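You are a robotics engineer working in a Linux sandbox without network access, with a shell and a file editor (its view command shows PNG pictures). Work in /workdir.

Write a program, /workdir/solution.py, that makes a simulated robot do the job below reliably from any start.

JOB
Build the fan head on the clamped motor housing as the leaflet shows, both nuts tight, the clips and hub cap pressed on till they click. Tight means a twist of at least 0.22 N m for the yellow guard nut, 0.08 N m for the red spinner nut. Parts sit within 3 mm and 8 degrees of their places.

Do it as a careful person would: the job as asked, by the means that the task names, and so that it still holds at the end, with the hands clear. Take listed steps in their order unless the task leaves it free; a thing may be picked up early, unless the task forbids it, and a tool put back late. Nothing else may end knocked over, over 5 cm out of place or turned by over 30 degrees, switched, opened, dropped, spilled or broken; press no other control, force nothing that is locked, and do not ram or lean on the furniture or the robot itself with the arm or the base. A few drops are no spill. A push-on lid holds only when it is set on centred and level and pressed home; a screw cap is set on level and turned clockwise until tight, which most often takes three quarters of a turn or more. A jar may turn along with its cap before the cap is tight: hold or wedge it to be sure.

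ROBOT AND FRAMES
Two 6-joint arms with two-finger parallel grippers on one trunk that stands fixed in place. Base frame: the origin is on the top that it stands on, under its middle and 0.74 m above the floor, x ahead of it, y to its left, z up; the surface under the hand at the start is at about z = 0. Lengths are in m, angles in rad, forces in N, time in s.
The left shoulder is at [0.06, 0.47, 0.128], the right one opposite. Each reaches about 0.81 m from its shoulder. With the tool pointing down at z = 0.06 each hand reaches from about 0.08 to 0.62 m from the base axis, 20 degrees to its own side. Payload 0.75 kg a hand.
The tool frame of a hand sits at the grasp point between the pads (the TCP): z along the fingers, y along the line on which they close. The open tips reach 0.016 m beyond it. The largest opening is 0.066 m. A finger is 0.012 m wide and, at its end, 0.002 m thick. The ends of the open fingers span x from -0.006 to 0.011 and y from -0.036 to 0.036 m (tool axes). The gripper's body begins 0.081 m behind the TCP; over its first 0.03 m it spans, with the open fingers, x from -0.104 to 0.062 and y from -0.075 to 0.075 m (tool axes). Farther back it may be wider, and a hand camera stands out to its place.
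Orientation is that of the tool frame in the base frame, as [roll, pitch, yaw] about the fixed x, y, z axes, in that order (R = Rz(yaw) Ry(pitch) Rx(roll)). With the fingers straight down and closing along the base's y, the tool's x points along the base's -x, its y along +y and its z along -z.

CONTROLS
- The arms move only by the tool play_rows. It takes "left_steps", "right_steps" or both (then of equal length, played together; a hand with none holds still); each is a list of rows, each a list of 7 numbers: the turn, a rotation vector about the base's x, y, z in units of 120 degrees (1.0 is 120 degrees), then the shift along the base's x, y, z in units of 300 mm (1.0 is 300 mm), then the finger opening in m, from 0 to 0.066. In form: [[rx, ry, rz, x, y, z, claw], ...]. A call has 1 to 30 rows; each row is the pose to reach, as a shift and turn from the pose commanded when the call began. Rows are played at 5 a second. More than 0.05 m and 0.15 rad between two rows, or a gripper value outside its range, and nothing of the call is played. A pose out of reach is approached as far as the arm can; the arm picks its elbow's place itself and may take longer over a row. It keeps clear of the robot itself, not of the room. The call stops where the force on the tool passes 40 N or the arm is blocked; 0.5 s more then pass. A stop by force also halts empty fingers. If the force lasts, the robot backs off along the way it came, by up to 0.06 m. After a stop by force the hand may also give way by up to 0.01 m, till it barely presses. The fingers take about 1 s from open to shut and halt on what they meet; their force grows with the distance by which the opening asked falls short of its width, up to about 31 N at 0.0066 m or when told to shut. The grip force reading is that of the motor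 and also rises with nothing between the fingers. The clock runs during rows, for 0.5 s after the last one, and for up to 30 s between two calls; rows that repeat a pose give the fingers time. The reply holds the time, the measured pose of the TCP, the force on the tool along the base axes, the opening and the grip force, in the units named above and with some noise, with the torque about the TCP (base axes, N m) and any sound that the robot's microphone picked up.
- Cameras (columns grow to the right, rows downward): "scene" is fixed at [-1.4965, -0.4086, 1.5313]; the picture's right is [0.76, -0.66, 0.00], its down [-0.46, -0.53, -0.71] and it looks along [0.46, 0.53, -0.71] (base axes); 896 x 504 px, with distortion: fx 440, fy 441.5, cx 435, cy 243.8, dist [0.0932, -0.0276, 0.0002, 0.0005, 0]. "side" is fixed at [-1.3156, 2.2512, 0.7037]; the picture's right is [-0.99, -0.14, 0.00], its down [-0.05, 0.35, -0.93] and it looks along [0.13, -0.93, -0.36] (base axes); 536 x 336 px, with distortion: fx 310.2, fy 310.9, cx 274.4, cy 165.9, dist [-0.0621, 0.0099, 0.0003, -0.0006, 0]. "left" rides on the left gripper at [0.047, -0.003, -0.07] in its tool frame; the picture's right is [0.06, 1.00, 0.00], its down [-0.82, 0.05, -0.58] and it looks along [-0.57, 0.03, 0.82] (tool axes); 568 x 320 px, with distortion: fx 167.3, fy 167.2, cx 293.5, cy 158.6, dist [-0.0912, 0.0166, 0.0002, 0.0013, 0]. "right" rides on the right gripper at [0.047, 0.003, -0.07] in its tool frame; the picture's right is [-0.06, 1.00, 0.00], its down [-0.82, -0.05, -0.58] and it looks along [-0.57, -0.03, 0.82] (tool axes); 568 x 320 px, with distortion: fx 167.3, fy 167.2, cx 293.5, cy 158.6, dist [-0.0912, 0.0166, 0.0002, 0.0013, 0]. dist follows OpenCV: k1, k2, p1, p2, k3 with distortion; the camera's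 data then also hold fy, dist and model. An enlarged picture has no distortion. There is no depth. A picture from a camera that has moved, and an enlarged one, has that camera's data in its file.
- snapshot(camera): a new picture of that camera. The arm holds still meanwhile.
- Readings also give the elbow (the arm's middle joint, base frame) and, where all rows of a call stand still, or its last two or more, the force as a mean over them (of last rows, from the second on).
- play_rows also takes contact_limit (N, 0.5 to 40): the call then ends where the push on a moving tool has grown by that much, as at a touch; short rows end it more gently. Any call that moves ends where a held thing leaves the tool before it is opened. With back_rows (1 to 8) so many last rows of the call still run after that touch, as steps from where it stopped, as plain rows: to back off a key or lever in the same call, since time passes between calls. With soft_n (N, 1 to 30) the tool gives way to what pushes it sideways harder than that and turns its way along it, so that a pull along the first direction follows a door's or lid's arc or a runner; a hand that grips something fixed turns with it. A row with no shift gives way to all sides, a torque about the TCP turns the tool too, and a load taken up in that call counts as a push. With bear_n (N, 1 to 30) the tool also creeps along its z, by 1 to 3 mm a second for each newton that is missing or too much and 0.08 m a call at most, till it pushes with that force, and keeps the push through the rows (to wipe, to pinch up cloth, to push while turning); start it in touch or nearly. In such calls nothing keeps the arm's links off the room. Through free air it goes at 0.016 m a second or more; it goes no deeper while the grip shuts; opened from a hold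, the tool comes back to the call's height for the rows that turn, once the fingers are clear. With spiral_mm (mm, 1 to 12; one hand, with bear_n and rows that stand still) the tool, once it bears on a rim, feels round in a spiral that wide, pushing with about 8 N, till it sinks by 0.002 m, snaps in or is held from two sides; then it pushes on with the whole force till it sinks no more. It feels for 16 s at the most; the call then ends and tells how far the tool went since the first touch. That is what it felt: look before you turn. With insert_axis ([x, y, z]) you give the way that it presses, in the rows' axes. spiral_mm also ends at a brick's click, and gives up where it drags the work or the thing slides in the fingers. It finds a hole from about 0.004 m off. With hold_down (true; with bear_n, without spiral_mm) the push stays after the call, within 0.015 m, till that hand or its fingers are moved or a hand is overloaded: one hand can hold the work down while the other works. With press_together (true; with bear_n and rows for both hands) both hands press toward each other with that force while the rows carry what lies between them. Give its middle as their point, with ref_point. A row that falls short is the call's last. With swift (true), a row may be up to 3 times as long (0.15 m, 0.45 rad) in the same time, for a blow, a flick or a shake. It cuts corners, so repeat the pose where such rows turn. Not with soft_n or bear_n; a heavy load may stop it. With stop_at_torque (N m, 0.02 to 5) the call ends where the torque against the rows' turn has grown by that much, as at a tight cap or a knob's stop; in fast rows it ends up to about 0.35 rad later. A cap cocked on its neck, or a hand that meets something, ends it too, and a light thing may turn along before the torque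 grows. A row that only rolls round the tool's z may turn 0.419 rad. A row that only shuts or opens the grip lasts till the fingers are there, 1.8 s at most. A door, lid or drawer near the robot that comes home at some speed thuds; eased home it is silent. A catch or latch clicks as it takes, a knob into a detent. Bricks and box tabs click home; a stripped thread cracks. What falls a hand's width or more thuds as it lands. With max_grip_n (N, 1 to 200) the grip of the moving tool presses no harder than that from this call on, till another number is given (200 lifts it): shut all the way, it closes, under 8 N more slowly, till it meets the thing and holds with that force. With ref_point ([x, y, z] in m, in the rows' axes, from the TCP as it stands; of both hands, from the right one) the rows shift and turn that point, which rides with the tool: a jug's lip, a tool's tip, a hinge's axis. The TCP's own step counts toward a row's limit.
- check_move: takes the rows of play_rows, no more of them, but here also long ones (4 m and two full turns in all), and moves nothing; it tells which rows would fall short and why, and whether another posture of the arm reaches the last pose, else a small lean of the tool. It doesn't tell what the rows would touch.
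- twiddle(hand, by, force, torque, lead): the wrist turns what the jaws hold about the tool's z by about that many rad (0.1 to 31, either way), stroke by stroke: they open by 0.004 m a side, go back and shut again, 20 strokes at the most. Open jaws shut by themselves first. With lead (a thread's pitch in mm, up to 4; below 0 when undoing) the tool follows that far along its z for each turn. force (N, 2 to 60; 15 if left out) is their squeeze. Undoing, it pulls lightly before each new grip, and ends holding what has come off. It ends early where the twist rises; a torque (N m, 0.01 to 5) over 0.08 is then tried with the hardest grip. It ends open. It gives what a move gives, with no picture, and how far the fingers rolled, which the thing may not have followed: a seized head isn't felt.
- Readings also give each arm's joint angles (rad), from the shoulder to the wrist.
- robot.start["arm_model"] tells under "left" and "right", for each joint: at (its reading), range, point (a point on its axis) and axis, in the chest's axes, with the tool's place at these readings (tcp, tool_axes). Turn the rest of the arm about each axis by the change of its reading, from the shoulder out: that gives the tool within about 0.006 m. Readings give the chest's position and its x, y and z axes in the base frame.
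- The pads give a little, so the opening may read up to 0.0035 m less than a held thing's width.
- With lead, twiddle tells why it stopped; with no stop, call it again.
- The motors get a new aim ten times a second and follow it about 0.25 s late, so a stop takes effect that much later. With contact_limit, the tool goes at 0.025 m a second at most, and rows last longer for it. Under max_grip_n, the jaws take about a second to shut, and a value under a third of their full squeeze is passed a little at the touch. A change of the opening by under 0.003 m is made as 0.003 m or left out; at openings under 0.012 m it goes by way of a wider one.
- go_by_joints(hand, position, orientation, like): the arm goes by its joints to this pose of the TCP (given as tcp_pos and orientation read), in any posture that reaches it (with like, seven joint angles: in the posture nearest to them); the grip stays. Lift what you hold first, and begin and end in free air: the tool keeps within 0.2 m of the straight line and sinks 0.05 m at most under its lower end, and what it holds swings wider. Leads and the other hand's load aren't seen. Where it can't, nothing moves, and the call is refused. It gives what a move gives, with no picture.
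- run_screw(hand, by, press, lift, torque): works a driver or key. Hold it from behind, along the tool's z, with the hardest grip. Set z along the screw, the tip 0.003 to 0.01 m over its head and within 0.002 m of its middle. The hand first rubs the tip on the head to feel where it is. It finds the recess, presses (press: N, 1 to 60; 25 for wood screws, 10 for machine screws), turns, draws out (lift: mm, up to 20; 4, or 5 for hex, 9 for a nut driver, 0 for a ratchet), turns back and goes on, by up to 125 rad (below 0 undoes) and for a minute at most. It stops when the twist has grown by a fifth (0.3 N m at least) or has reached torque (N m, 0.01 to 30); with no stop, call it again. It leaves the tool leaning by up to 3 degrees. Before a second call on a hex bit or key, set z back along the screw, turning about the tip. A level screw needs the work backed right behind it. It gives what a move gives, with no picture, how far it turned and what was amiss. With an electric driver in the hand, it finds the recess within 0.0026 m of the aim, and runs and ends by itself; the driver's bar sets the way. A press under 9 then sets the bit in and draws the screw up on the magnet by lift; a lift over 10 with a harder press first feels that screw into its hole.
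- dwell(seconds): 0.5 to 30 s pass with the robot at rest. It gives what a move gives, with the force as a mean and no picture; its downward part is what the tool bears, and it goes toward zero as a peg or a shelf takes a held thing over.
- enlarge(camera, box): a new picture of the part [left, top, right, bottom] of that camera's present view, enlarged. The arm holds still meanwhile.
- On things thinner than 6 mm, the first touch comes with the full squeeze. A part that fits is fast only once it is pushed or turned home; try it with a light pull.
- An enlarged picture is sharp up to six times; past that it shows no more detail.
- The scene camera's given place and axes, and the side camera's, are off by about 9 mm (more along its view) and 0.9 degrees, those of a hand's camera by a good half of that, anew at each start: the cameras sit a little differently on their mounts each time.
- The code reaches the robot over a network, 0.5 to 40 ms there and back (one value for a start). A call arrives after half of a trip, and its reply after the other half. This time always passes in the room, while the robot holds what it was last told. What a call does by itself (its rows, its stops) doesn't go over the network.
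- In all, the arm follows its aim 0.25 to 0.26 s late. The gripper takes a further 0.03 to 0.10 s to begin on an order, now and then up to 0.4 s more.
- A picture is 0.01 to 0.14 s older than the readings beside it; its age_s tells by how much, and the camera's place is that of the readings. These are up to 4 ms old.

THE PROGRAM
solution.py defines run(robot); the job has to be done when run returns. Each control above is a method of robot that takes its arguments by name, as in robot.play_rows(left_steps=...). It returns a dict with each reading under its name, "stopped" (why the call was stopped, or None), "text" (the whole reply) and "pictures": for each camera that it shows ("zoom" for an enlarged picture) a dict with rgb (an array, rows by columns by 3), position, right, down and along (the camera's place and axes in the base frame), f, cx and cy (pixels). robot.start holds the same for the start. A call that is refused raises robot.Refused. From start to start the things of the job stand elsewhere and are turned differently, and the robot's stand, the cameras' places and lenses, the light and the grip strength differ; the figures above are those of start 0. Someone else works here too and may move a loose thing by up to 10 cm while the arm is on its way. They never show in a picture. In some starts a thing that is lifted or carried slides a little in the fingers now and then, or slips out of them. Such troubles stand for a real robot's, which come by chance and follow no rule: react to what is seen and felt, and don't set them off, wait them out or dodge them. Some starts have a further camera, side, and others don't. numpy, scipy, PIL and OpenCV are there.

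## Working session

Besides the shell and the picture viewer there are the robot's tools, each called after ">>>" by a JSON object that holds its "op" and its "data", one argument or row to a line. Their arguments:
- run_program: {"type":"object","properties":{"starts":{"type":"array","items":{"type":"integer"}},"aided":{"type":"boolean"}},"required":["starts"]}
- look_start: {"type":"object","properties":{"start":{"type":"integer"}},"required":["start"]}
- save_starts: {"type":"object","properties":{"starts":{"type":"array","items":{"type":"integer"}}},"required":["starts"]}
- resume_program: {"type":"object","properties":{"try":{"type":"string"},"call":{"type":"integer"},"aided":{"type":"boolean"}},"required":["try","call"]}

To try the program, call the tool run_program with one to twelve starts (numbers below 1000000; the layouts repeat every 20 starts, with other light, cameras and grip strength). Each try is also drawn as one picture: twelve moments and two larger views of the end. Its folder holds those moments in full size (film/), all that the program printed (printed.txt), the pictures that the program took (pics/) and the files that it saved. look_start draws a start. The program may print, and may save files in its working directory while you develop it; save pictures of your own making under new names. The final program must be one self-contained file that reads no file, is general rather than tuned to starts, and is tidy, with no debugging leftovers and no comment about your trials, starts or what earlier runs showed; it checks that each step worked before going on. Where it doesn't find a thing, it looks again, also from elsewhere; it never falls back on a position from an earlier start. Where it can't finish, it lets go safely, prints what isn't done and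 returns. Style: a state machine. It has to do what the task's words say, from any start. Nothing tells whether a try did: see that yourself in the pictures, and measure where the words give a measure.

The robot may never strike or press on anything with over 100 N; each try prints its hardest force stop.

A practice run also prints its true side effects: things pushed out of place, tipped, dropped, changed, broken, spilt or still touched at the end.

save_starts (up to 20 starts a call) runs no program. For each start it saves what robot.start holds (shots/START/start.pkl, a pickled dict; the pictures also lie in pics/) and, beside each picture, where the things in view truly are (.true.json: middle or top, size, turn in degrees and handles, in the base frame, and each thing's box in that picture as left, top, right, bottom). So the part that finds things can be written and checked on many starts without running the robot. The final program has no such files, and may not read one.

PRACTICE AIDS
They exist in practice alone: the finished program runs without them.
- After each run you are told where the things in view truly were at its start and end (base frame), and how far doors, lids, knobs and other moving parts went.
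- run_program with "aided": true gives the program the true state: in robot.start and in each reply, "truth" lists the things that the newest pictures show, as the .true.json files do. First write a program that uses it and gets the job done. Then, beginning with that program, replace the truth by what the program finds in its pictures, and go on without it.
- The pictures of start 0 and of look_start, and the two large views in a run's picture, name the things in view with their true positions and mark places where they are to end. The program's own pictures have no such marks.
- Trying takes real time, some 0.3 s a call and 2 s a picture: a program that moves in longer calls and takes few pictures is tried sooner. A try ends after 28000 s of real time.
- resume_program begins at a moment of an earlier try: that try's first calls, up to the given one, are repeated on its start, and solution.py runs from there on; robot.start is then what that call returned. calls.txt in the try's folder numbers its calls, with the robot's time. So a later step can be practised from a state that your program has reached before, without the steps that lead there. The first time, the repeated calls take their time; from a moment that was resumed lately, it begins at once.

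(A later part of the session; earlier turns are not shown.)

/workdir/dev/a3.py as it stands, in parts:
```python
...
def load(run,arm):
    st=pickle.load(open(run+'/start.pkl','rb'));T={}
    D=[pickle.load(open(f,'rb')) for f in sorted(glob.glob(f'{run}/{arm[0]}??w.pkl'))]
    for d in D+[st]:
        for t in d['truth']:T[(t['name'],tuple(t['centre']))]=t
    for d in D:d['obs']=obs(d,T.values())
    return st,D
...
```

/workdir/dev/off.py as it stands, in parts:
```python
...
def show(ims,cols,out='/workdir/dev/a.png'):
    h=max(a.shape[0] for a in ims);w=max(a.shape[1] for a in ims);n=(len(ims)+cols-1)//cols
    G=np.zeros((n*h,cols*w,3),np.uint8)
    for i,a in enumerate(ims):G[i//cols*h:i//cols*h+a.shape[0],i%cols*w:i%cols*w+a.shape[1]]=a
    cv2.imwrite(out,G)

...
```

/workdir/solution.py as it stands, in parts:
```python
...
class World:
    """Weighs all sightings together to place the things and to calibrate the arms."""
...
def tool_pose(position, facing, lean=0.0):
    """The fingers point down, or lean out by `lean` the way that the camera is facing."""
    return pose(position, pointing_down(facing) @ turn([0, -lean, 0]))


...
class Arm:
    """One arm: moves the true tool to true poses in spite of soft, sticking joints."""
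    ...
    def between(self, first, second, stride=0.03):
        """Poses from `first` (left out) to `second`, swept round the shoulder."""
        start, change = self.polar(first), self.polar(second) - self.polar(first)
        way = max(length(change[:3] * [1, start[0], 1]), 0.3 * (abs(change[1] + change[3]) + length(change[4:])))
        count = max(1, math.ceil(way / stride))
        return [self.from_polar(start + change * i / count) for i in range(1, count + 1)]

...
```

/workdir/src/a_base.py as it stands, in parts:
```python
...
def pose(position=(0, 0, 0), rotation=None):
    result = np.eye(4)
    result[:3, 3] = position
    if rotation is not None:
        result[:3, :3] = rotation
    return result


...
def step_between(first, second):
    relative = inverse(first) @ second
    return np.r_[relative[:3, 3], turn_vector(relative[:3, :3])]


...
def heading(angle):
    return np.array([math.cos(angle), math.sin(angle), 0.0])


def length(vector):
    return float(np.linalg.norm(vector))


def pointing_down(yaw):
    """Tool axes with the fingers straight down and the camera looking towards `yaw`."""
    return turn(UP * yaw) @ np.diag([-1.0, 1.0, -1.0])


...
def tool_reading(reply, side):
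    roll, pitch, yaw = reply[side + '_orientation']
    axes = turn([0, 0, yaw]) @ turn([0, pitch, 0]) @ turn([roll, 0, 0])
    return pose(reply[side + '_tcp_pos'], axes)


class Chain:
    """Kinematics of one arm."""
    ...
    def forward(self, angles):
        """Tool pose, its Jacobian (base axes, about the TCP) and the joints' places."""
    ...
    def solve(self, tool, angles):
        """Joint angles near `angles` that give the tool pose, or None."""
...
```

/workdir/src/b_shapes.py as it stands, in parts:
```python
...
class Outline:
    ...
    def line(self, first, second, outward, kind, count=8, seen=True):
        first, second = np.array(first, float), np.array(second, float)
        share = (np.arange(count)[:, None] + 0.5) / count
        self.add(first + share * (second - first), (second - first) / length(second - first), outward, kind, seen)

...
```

```bash
cd /workdir; cat > dev/plot.py <<'E'
import numpy as np,cv2
def plot(series,w=560,h=400,title='',line=False):
    a=np.full((h,w,3),255,np.uint8);X=np.concatenate([s[0] for s in series]);Y=np.concatenate([s[1] for s in series])
    x0,x1,y0,y1=X.min(),X.max()+1e-9,Y.min(),Y.max()+1e-9
    f=lambda x,y:(int(35+(x-x0)/(x1-x0)*(w-45)),int(h-20-(y-y0)/(y1-y0)*(h-40)))
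    def ticks(lo,hi):
        s=10**np.floor(np.log10((hi-lo)/4));s*=[m for m in(1,2,5,10) if (hi-lo)/(s*m)<=12][0];return np.arange(np.ceil(lo/s),hi/s)*s
    for t in ticks(x0,x1):cv2.line(a,f(t,y0),f(t,y1),(220,)*3 if abs(t)>1e-9 else (120,)*3);cv2.putText(a,'%g'%round(t,6),(f(t,y0)[0]-8,h-5),0,.35,(0,0,0))
    for t in ticks(y0,y1):cv2.line(a,f(x0,t),f(x1,t),(220,)*3 if abs(t)>1e-9 else (120,)*3);cv2.putText(a,'%g'%round(t,6),(2,f(x0,t)[1]+3),0,.35,(0,0,0))
    for s,c in zip(series,[(200,0,0),(0,0,220),(0,150,0),(0,140,255),(150,0,150),(0,0,0)]*3):
        P=[f(x,y) for x,y in zip(*s)]
        for p in P:cv2.circle(a,p,2,c,-1)
        if line:cv2.polylines(a,[np.array(P)],False,c)
    cv2.putText(a,title,(40,13),0,.45,(0,0,0));return a
E
cat > dev/t.py <<'E'
from off import *
from plot import plot
D,st=pickle.load(open('../runs/009_start4/id.pkl','rb'));D=D[1:]
ims=[]
for j in range(6):
    S=[]
    for tag in('pulse','relax'):
        I=[i for i,d in enumerate(D) if d['tag']==tag]
        S.append((np.array([D[i]['cs'][-1][j]-D[i-1]['q'][j] for i in I])*1e3,np.array([D[i]['q'][j]-D[i-1]['q'][j] for i in I])*1e3))
    ims.append(plot(S,title=f'joint {j}: moved vs command-start'))
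show(ims,3)
E
cd dev; python3 t.py
```

```text
(no output)
```

View /workdir/dev/a.png

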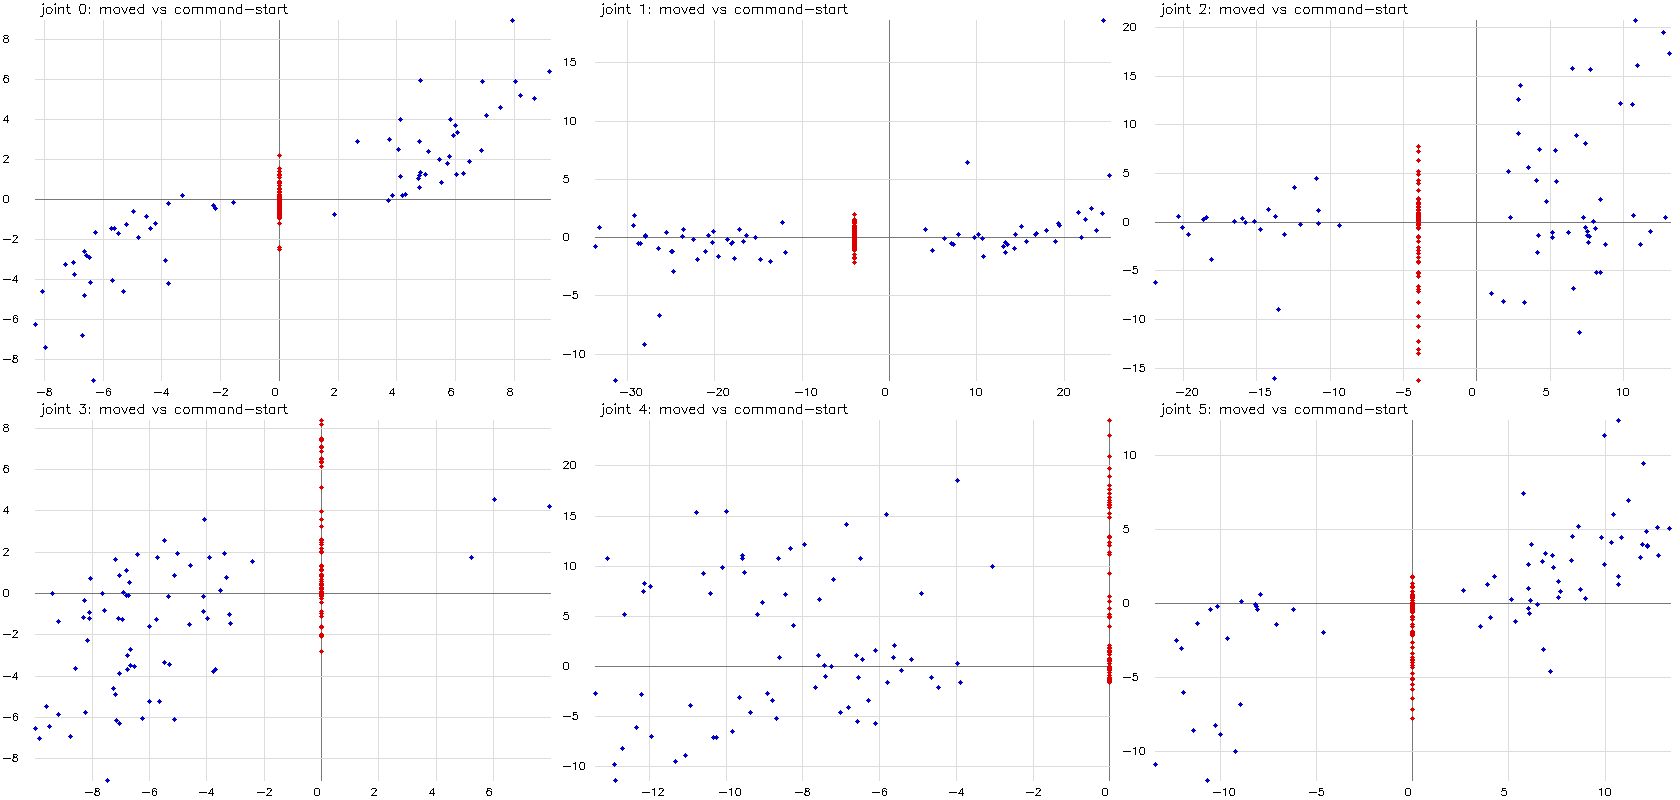

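```bash
cd /workdir; cat > dev/t.py <<'E'
from off import *
from plot import plot
D,st=pickle.load(open('../runs/009_start4/id.pkl','rb'));D=D[1:];np.set_printoptions(precision=0)
I=[i for i,d in enumerate(D) if d['tag'] in('pulse','relax')];q0=D[I[0]-1]['cs'][-1]
for i in [I[0]-1]+I[:36]:print(D[i]['tag'],(D[i]['cs'][-1]-q0)*1e3,(D[i]['q']-q0)*1e3,D[i]['F'])
ims=[plot([(np.array(I),np.array([D[i][k][-1][j] if k=='cs' else D[i][k][j] for i in I])*1e3-q0[j]*1e3) for k in('cs','q')],w=850,h=300,title=str(j),line=True) for j in range(6)]
show(ims,2)
E
cd dev; python3 t.py
```

```text
big [0. 0. 0. 0. 0. 0.] [ -3. -10.  10.   6.   9.   2.] [-8. 15. -5.]
pulse [ 1. 14. -3.  2. -0. -7.] [-3.  8.  1. 10. 14. -8.] [-6. 11. -4.]
relax [-3.  4. -3. 10. 14. -8.] [-2.  8.  2. 10. 25. -9.] [-3.  6. -3.]
pulse [  5. -13.  12.   5.  18.  -2.] [ 0.  7.  2. 13. 34. -5.] [ 3. -6.  0.]
relax [ 0.  3. -2. 13. 34. -5.] [-1.  7.  2. 20. 45. -7.] [-4.  6. -4.]
pulse [ -7. -15. -11.  12.  35.   0.] [ -7.   7. -14.  20.  54.  -7.] [-4.  6. -7.]
relax [ -7.   3. -18.  20.  54.  -7.] [ -8.   7. -17.  27.  70.  -7.] [-6. 11. -6.]
pulse [ -1. -11.  -4.  24.  63.   3.] [ -3.   7. -17.  28.  80.  -3.] [ 1. -1. -3.]
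relax [ -3.   3. -21.  28.  80.  -3.] [ -4.   7. -19.  36.  93.  -3.] [-5.  7. -4.]
pulse [  5. -21. -12.  26.  80.   5.] [  1.   7. -21.  34.  98.   2.] [ 2. -1. -4.]
relax [  1.   3. -25.  34.  98.   2.] [  1.   7. -28.  37. 117.   2.] [-8. 12. -6.]
pulse [ -7.  -8. -16.  32. 111.  -6.] [ -7.   7. -29.  39. 132.  -4.] [-1.  0. -2.]
relax [ -7.   3. -33.  39. 132.  -4.] [ -7.   8. -30.  39. 147.  -4.] [-7. 10. -6.]
pulse [ -1. -21. -25.  35. 138.   2.] [ -3.   7. -31.  41. 153.   0.] [ 6. -8. -2.]
relax [ -3.   3. -35.  41. 153.   0.] [ -4.   6. -34.  48. 169.   0.] [-6. 10. -5.]
pulse [  1. -18. -27.  38. 165. -11.] [ -2.   6. -35.  41. 188.  -8.] [-1.  2. -6.]
relax [ -2.   2. -39.  41. 188.  -8.] [ -5.   5. -39.  47. 205.  -9.] [-6. 11. -6.]
pulse [ -9. -25. -31.  44. 192.   3.] [ -8.   6. -45.  49. 216.   0.] [-1.  0. -6.]
relax [ -8.   2. -49.  49. 216.   0.] [ -9.   5. -50.  53. 233.  -2.] [-6. 10. -6.]
pulse [ -5. -12. -42.  47. 221. -12.] [ -9.   5. -51.  55. 241. -14.] [-1.  1. -3.]
relax [ -9.   1. -55.  55. 241. -14.] [ -9.   6. -60.  57. 265. -15.] [-7. 11. -7.]
pulse [ -3. -19. -55.  50. 257.  -9.] [ -8.   5. -62.  56. 276. -13.] [ 0.  2. -5.]
relax [ -8.   1. -66.  56. 276. -13.] [ -8.   6. -73.  59. 299. -11.] [-7. 12. -6.]
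pulse [-15. -21. -66.  51. 289.  -1.] [-17.   5. -80.  60. 315.  -5.] [-4.  6. -7.]
relax [-17.   1. -84.  60. 315.  -5.] [-20.   4. -86.  67. 331.  -5.] [-7. 12. -7.]
pulse [-16. -19. -75.  64. 318.   0.] [-19.   5. -88.  67. 339.   2.] [ 4. -6. -1.]
relax [-19.   1. -92.  67. 339.   2.] [ -19.    6. -102.   70.  360.    3.] [-8. 14. -6.]
pulse [ -14.  -16. -101.   62.  350.   -9.] [ -17.    4. -109.   69.  369.   -0.] [ 1.  1. -3.]
relax [ -17.    0. -113.   69.  369.   -0.] [ -17.    5. -114.   75.  382.   -3.] [-8. 11. -7.]
pulse [ -11.  -12. -112.   67.  375.    8.] [ -15.    4. -114.   74.  389.    9.] [-4.  8. -7.]
relax [ -15.   -0. -118.   74.  389.    9.] [ -16.    5. -119.   75.  404.    8.] [-8. 12. -6.]
pulse [ -11.   14. -115.   67.  394.    4.] [ -15.   11. -120.   74.  415.    6.] [-9. 15. -6.]
relax [ -15.    7. -124.   74.  415.    6.] [ -15.   12. -127.   75.  433.    6.] [-7. 12. -7.]
pulse [  -8.  -16. -121.   69.  430.   -1.] [ -13.   12. -128.   75.  443.    5.] [ 4. -6. -2.]
relax [ -13.    8. -132.   75.  443.    5.] [ -14.   11. -129.   80.  452.    5.] [-6. 10. -5.]
pulse [  -6.  -22. -121.   71.  443.   -7.] [  -9.   12. -131.   76.  463.   -1.] [ 1. -4. -4.]
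relax [  -9.    8. -135.   76.  463.   -1.] [ -10.   13. -138.   83.  481.   -2.] [-7. 13. -6.]
```

View /workdir/dev/a.png

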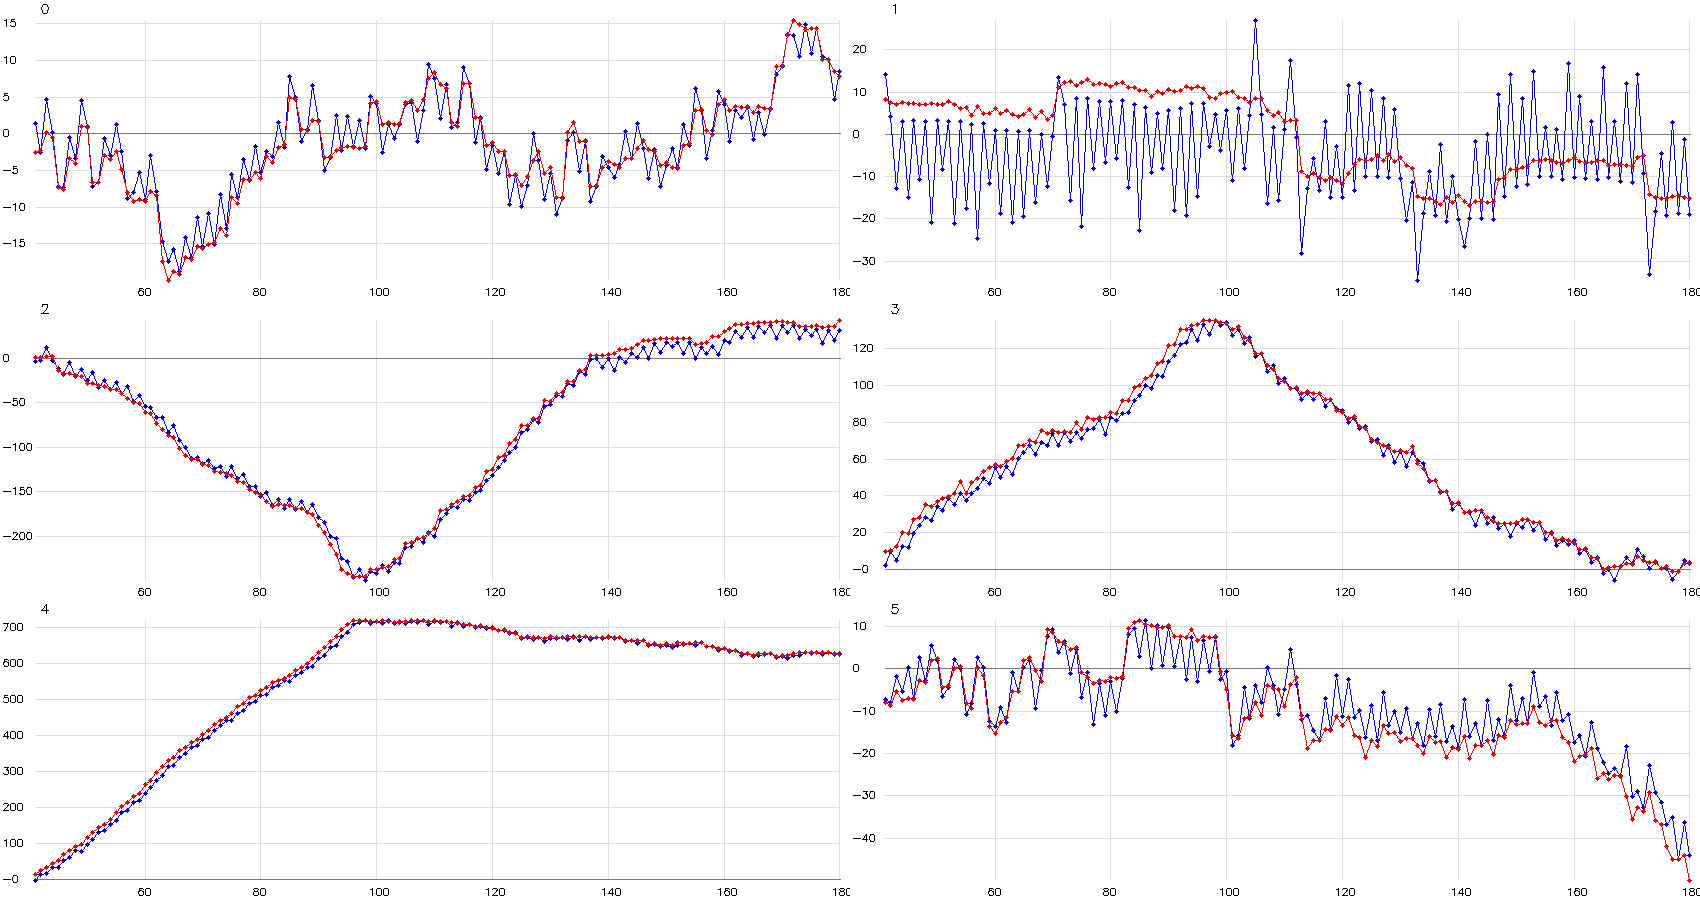

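```bash
cd /workdir; cat > dev/t.py <<'E'
from off import *
D,st=pickle.load(open('../runs/009_start4/id.pkl','rb'));D=D[1:];c=Chain(st,'left');np.set_printoptions(precision=1)
print(st['left_orientation'],st['right_orientation'])
A=[];y=[]
for d in D:
    if d['tag']=='big':
        cs=d['cs'];dq=cs[-3]-cs[max(0,len(cs)-4)];T,J,P=c.forward(d['q']);Ji=np.linalg.inv(J)
        B=np.c_[Ji[:,:3],Ji[:,3:]@T[:3,:3]];way=np.tanh(dq/.003)
        G=np.zeros((6,2));G[1,0]=length((P[4]-P[1])[:2]);G[2,1]=length((P[4]-P[2])[:2])
        A.append(np.c_[B,-np.diag(way),np.eye(6),G]);y.append(d['q']-cs[-1])
A=np.array(A);y=np.array(y)
for name,cols in(('all',range(20)),('noconst',list(range(12))+[18,19]),('nograv',range(12))):
    M=A[:,:,list(cols)].reshape(-1,len(cols));x=np.linalg.solve(M.T@M+1e-3*np.eye(len(cols)),M.T@y.ravel());r=(y.ravel()-M@x).reshape(-1,6)
    print(name,x*1e3,'\n   res',r.std(0)*1e3)
    if name=='all':print(r*1e3)
E
cd dev; python3 t.py
```

```text
[3.131, -0.009, 3.14] [-3.133, -0.005, 3.141]
all [ -1.2   1.6   7.5   8.3  -5.1   0.5   3.3  15.7   9.4 -27.7   3.5   3.7   1.2   0.3   3.5  -0.9   6.8  -0.3  43.7 -14.5] 
   res [2.6 3.6 3.4 1.5 3.  3.9]
[[  1.1   4.9   1.8   0.4  -3.2  -1.7]
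 [  2.1  -5.8   6.5  -0.8  -3.8  -0.2]
 [ -0.6   3.   -0.3   2.9   1.1  -1.4]
 [  2.    1.4  -3.2  -1.5  -2.8   2.2]
 [  0.1  -7.4  -4.6  -3.4   4.1   2.7]
 [ -8.7  -3.3   0.4   2.1  -1.5 -10. ]
 [ -1.6   2.4   0.1  -0.5   2.2   1.2]
 [ -0.8   0.8  -3.6   0.3   0.6  -0.1]
 [  0.7  -5.1   2.9   0.5   0.6   0.1]
 [ -2.5   5.3  -4.   -0.8  -0.2   2. ]
 [ -1.   -6.1   6.3  -0.   -2.5  -2.4]
 [  0.7   0.    2.5  -2.8  -3.2   5. ]
 [  0.2  -4.3  -2.5  -0.4   4.7  -2.4]
 [  1.9   1.   -3.1  -0.5   1.9   1.2]
 [  0.4  -0.4   1.1  -1.3   1.1   4.2]
 [  0.4   6.6  -1.9   0.9   0.2  -3.5]
 [ -1.2  -0.1  -0.6   0.7   5.    4.7]
 [  0.7   5.2  -8.5  -0.3   7.   -1.2]
 [  4.9   2.   -0.4  -1.5  -1.4   7.2]
 [ -1.3  -0.9   3.   -1.   -1.4  -4.3]
 [  2.6   0.1   3.6   1.3  -2.5   3.1]
 [  2.6   1.5   0.3   1.3   2.9   2.5]
 [ -0.4   0.7   1.1   2.4  -1.6  -5.4]
 [ -4.3   0.   -0.2   2.7  -2.2  -6.2]
 [  2.1  -1.5   3.2  -0.5  -5.1   2.7]]
noconst [ -1.3   1.4   9.5   7.8  -5.    1.6   3.4  16.3   9.8 -23.5   3.7   3.6  46.5  17.4] 
   res [2.7 3.8 3.3 1.5 3.  4. ]
nograv [ 0.4  0.4  6.4  7.8 -1.7  1.6  2.  13.4 10.7 18.   1.7  2.7] 
   res [3.  4.9 4.4 2.4 4.8 4.1]
```

```bash
cd /workdir; cat > dev/e8.py <<'E'

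import pickle
def run(robot):
    W=World();L=Arm(robot,'left',W);R=Arm(robot,'right',W);rng=np.random.default_rng(0);D=[]
    def q_of(A,T):return A.chain.solve(T,A.angles)
    def play(A,cs,tag):
        A.play(cs,.066);D.append(dict(side=A.side,tag=tag,cs=np.array(cs),q=A.angles,t=A.reply['time'],F=A.force,stop=A.reply['stopped']))
    def go(A,T,hold=0):
        play(A,[q_of(A,t) for t in A.between(A.commanded,T)]+[q_of(A,T)]*hold,'big')
    go(R,tool_pose((.3,-.4,.2),0))
    for r,b,roll in[(.48,-1,0),(.48,-1,1.5),(.48,-1,3),(.48,-1,-1.5),(.48,-1,0),(.48,-.3,0),(.3,-.3,0),(.3,-.3,1.5),(.3,-.3,-1.5),(.4,-1.3,0),(.48,-1,0)]:
        T=tool_pose((.06+r*math.cos(b),.47+r*math.sin(b),.16),b+roll*.98);go(L,T);q=q_of(L,T);d=np.array([.02,.05,-.05,.03,.03,.03])
        for n in(4,4,1):
            for s in(1,-1):
                play(L,[q+s*d*1.2]*2+[q+s*d*(1-i/n) for i in range(1,n+1)]+[q]*2,f'p{n}')
    pickle.dump((D,robot.start),open('id.pkl','wb'))
E
cat src/*.py dev/e8.py > solution.py
```

```text
(no output)
```

>>> {"op": "run_program", "data": {
  "starts": [4]
}}

```text
start 4: the program ran to its end; ended at 174 s after 79 calls; force stops 0; side effects: none; picture: runs/010_start4/film.png
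truly, at the start (base frame, m): fan motor middle [0.462, -0.025, 0.039], turned 42.0 degrees; grey rear guard middle [0.214, 0.227, 0.022], turned -33.0 degrees; teal rotor middle [0.541, 0.232, 0.01], turned 170.0 degrees; white front guard middle [0.218, -0.223, 0.026], turned -162.0 degrees; yellow guard nut middle [0.436, 0.392, 0.007], turned -71.0 degrees; red spinner nut middle [0.448, -0.292, 0.008], turned 6.0 degrees; teal hub cap middle [0.489, -0.399, 0.007], turned 29.0 degrees; blue guard clip middle [0.298, -0.055, 0.007], turned 24.0 degrees; blue guard clip middle [0.416, 0.08, 0.007], turned -32.0 degrees; blue guard clip middle [0.36, -0.385, 0.007], turned -150.0 degrees; leaflet middle [0.634, -0.09, 0.133], turned -90.0 degrees
truly, at the end (base frame, m): fan motor middle [0.462, -0.025, 0.039], turned 42.0 degrees; grey rear guard middle [0.214, 0.227, 0.022], turned -33.0 degrees; teal rotor middle [0.541, 0.232, 0.01], turned 170.0 degrees; white front guard middle [0.218, -0.223, 0.026], turned -162.0 degrees; yellow guard nut middle [0.436, 0.392, 0.007], turned -71.0 degrees; red spinner nut middle [0.448, -0.292, 0.008], turned 6.0 degrees; teal hub cap middle [0.489, -0.399, 0.007], turned 29.0 degrees; blue guard clip middle [0.298, -0.055, 0.007], turned 24.0 degrees; blue guard clip middle [0.416, 0.08, 0.007], turned -32.0 degrees; blue guard clip middle [0.36, -0.385, 0.007], turned -150.0 degrees; leaflet middle [0.634, -0.09, 0.133], turned -90.0 degrees
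```

```bash
cd /workdir; cat > dev/t.py <<'E'
from off import *
D,st=pickle.load(open('../runs/010_start4/id.pkl','rb'));D=D[1:];c=Chain(st,'left');np.set_printoptions(precision=1)
for i in range(0,len(D),7):
    q=D[i+1]['cs'][-1];E=np.array([d['q']-q for d in D[i+1:i+7]])*1e3;m=E[2:4].mean(0);T=c.forward(q)[0]
    print(q.round(1),'bias',m,'tool',step_between(T,c.forward(q+m*1e-3)[0])*1e3)
    print('      band',(E[2]-E[3])/2,'rep',E[0]-E[2],E[1]-E[3]);print('      fast',(E[4]-E[5])/2)
E
cd dev; python3 t.py
```

```text
[ 1.   0.4  1.2 -0.   1.5 -0. ] bias [-8.   6.5  3.  20.   7.1 -8.4] tool [ 1.9 -0.2  4.  20.2 16.5 -0.6]
      band [ 2.7 20.4 -9.3  2.5  3.3  4.7] rep [-2.  -4.3  8.7 -0.1 -4.3 -3.1] [ 3.6  1.8 -3.9 -4.   2.   3.8]
      fast [  2.1  24.1 -14.5   3.4   7.4   2.6]
[1.  0.4 1.2 0.  1.5 1.5] bias [  6.4   1.4   9.6 -14.5  -0.4   5.9] tool [  0.4   1.9   3.5 -12.  -13.4   1.4]
      band [  3.   23.2 -13.9   2.1   6.6   7. ] rep [-2.5 -6.1  7.9  5.  -2.3 -1.8] [ 0.7 -0.7  1.1 -1.  -0.4  8.7]
      fast [ -0.3  19.7 -10.7   2.6   6.    1.2]
[1.  0.4 1.2 0.  1.5 2.9] bias [  8.8  25.7 -27.9 -20.1  43.6   4.8] tool [ -1.8   0.6   3.8  11.7 -44.5   4.6]
      band [  1.5  22.1 -12.7   3.1   6.    1.5] rep [ 1.6 -3.6  7.5 -1.3 -5.1  8.7] [-0.5 -1.4  3.8  0.8 -6.4 -0.4]
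      fast [ 1.6 19.5 -7.6  0.8  2.  -1.9]
[ 1.   0.4  1.2 -0.   1.5 -1.5] bias [ -5.9  30.3 -35.   14.2  53.1  -4.6] tool [ 0.2 -2.2  3.9 49.6 -9.5 -1.6]
      band [ 1.2 19.3 -7.6  3.9  3.1 -0.6] rep [-0.4 -2.3  6.2 -2.2 -7.8  3.7] [-0.2  2.3 -3.8 -2.   1.6 -1.1]
      fast [  3.6  19.7 -10.5   2.6   4.5   5.4]
[ 1.   0.4  1.2 -0.   1.5 -0. ] bias [-7.5  7.2  2.  18.   9.8 -7.8] tool [ 2.2 -0.   4.  18.2 19.  -0.6]
      band [  1.7  21.4 -10.4   4.5   2.9   5.6] rep [-1.9 -0.9  0.5  1.9  2.4 -2.9] [ 0.7  3.2 -1.8 -2.  -2.5  7.7]
      fast [ 0.7 13.9 -0.9  3.4  1.  -0.5]
[ 0.3  0.4  1.2 -0.   1.5 -0. ] bias [-10.5   5.7   5.1  19.5   7.3  -8.9] tool [ 2.4  1.1  4.2 19.6 18.  -2.6]
      band [  2.3  24.2 -13.4   1.9   8.2   1.3] rep [ 1.1 -6.3  4.5 -0.  -0.2 -0.9] [ 1.3  3.  -5.1 -0.   6.1 -0.5]
      fast [ 3.2 17.8 -5.8  4.  -0.   3.1]
[ 0.3 -0.2  2.  -0.   1.3 -0. ] bias [-14.6  -9.8  -3.2  15.4  18.7 -18.7] tool [ 3.2  1.3 -3.9 15.1  5.5  0.5]
      band [ 0.9 14.  -9.3  2.4  3.8  1.4] rep [-0.7  7.6 -5.8  2.   3.2 -0.1] [-4.2 -0.5  0.5  2.   1.1 -2.6]
      fast [  0.6  16.9 -11.3   2.4   6.4   0.7]
[ 0.3 -0.2  2.   0.   1.3  1.5] bias [  5.3 -12.1  -1.4 -14.6  14.6   8.3] tool [ -0.9   3.1  -4.   -2.5 -14.    0.4]
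      band [ 1.  14.3 -8.4  2.3  2.5  0.6] rep [-1.2 -3.8  3.5  2.4 -3.5 -1.8] [-0.8  3.3 -2.7 -1.1  0.2 -1.6]
      fast [ 3.7 12.4 -7.9  1.9  2.8  4.3]
[ 0.3 -0.2  2.  -0.   1.3 -1.5] bias [-13.   13.2 -26.   14.4  52.4 -15.9] tool [  1.3  -2.8  -3.8  40.6 -10.5  -0.2]
      band [ 5.2 11.1 -5.4  2.4  1.1  4.6] rep [-2.5  6.  -7.7 -1.9  4.9 -2.1] [ 5.9 -3.4  4.1 -4.  -2.4  6.8]
      fast [  0.6  15.6 -11.4   1.3   4.7   0.3]
[ 1.3  0.2  1.6 -0.   1.4 -0. ] bias [ -8.2  -1.1   2.2  17.8   9.1 -12.9] tool [ 2.4 -0.3  0.2 17.6 10.   1.5]
      band [ 2.  18.9 -9.5  1.9  5.6  1.8] rep [ 0.6  4.9 -5.7  0.   3.7  2.7] [ 3.2  4.1 -3.1 -5.1  4.   4.2]
      fast [  2.8  18.3 -11.3   2.    7.    3.1]
[ 1.   0.4  1.2 -0.   1.5 -0. ] bias [-5.7  3.8  7.8 14.   5.  -9.4] tool [ 2.6 -0.1  4.1 14.1 16.5  3. ]
      band [ 1.4 20.3 -6.8  3.4  3.   2.8] rep [-0.5  5.8 -9.1 -1.9  5.2  4.7] [-3.3  4.3 -5.4  3.9  5.2 -2.4]
      fast [ 2.2 15.7 -0.6  2.5  0.4  2.1]
```

```bash
cd /workdir; cat > dev/t.py <<'E'
from off import *
from plot import plot
D,st=pickle.load(open('../runs/009_start4/id.pkl','rb'));D=D[1:];c=Chain(st,'left');np.set_printoptions(precision=1)
S=[d for d in D if d['tag']=='stair'];q0=S[0]['cs'][0];n=np.arange(len(S))
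ims=[plot([(n,np.array([d['cs'][0][j]-q0[j] for d in S])*1e3),(n,np.array([d['q'][j]-q0[j] for d in S])*1e3)],line=True,title=f'q{j}',h=300) for j in range(6)]
Tq=np.array([c.forward(d['q'])[1][:3].T@d['F'] for d in S])
ims+=[plot([(n,Tq[:,j])],line=True,title=f'tau{j}',h=300) for j in range(3)]
show(ims,3)
E
cd dev; python3 t.py
```

```text
(no output)
```

View /workdir/dev/a.png

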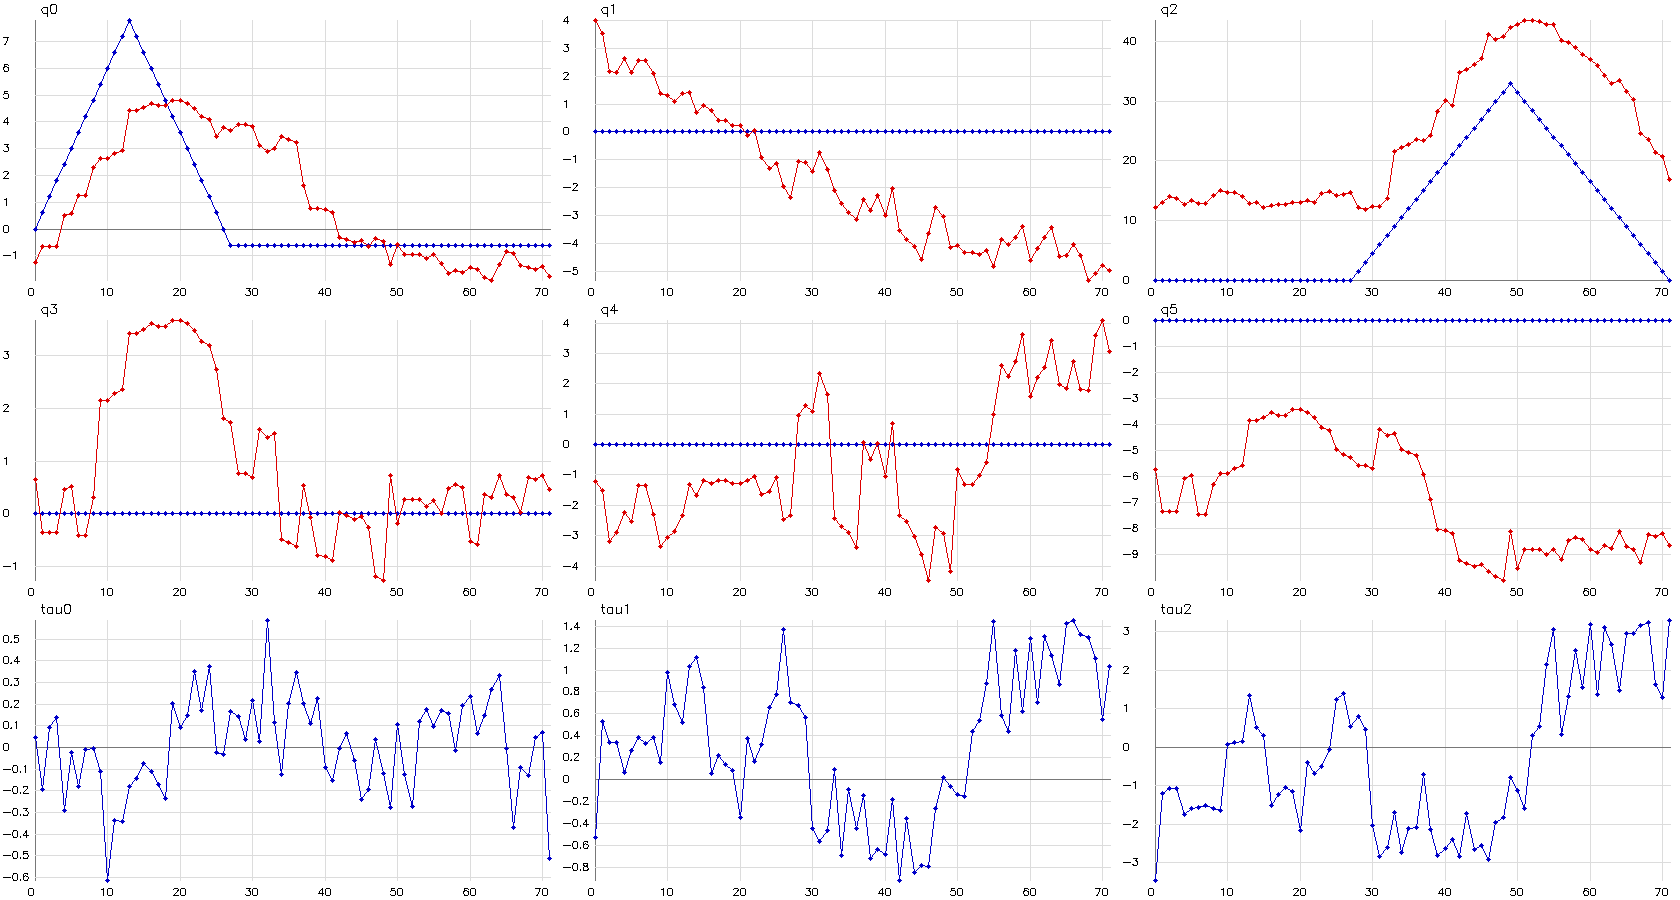

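```bash
cd /workdir; cat > dev/t.py <<'E'
from off import *
D,st=pickle.load(open('../runs/010_start4/id.pkl','rb'));D=D[1:];c=Chain(st,'left');np.set_printoptions(precision=1)
A=[];y=[];Bd=[]
for i in range(0,len(D),7):
    q=D[i+1]['cs'][-1];E=np.array([d['q']-q for d in D[i+1:i+7]]);T,J,P=c.forward(q);Ji=np.linalg.inv(J)
    G=np.zeros((6,4));r=heading(math.atan2(*(P[4]-P[1])[1::-1]));G[1,0]=(P[4]-P[1])@r;G[1,1]=(P[2]-P[1])@r;G[2,2]=(P[4]-P[2])@r
    A.append(np.c_[Ji[:,:3],Ji[:,3:]@T[:3,:3],np.eye(6),G[:,:3],Ji[:,3:]]);y.append(E.mean(0));Bd.append(np.r_[G[1,:2]*1e3,(E[::2].mean(0)-E[1::2].mean(0))/2*1e3])
A=np.array(A);y=np.array(y);print(np.array(Bd))
for name,cols in(('all',range(18)),('nobaserot',range(15)),('noconst',list(range(6))+[12,13,14]),('noconst+baserot',list(range(6))+[12,13,14,15,16,17]),('rot+const',list(range(3,15)))):
    M=A[:,:,list(cols)].reshape(-1,len(cols));x=np.linalg.solve(M.T@M+1e-3*np.eye(len(cols)),M.T@y.ravel());r=(y.ravel()-M@x).reshape(-1,6)
    print(name,x*1e3,'\n   res',r.std(0)*1e3)
print(step_between(pose(st['left_tcp_pos'],pointing_down(0)),tool_reading(st,'left'))*1e3)
E
cd dev; python3 t.py
```

```text
[[480.1 180.5   1.6  20.6  -8.9   3.4   3.6   2.8]
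 [480.  180.4   1.4  21.1 -11.7   3.3   6.1   3.3]
 [479.8 180.2   1.9  20.9 -10.4   2.    4.8   1.9]
 [479.9 180.3   2.   18.7  -6.9   3.5   2.    2.2]
 [480.1 180.5   1.   18.2  -6.8   4.8   3.1   1.8]
 [480.2 180.6   2.6  20.5  -9.3   2.6   4.4   1.9]
 [300.2   9.4   1.4  16.3 -11.    2.4   5.    1.6]
 [300.1   9.4   1.9  12.5  -7.2   2.7   2.    1.8]
 [300.    9.2   2.3  14.2  -9.4   2.4   3.5   1.7]
 [400.1 105.2   1.8  18.8 -10.5   2.8   6.    2. ]
 [480.1 180.5   2.1  19.   -5.4   2.1   2.1   3.7]]
all [ -1.7   0.9   8.8  18.7 -13.5  -0.1  -0.4   4.5  -0.8  -3.1   3.4   0.1  32.1  29.2  11.   -1.    1.1   0.1] 
   res [0.5 0.7 1.1 1.2 0.8 1.6]
nobaserot [ -1.6   1.2  10.   18.7 -13.5  -0.1  -0.3   6.4   1.4  -1.7  -0.5   0.1  30.4  27.2  13.7] 
   res [0.6 0.7 1.1 1.2 0.8 1.6]
noconst [ -1.4   1.3   9.9  18.3 -13.5  -0.4  50.6   8.2  17.5] 
   res [0.6 0.9 1.2 1.2 0.9 1.6]
noconst+baserot [ -1.3   1.5   9.9  18.6 -13.5  -0.1  51.6   7.3  16.4   1.   -1.    0.1] 
   res [0.6 0.8 1.1 1.2 1.1 1.6]
rot+const [ 18.8 -13.7   0.   -0.1 -11.5 -21.2  -1.7  29.3   0.4  42.3  43.5  26. ] 
   res [1.7 0.7 1.3 1.2 3.2 2.1]
[  0.    0.    0.  -10.6   9.    1.6]
```

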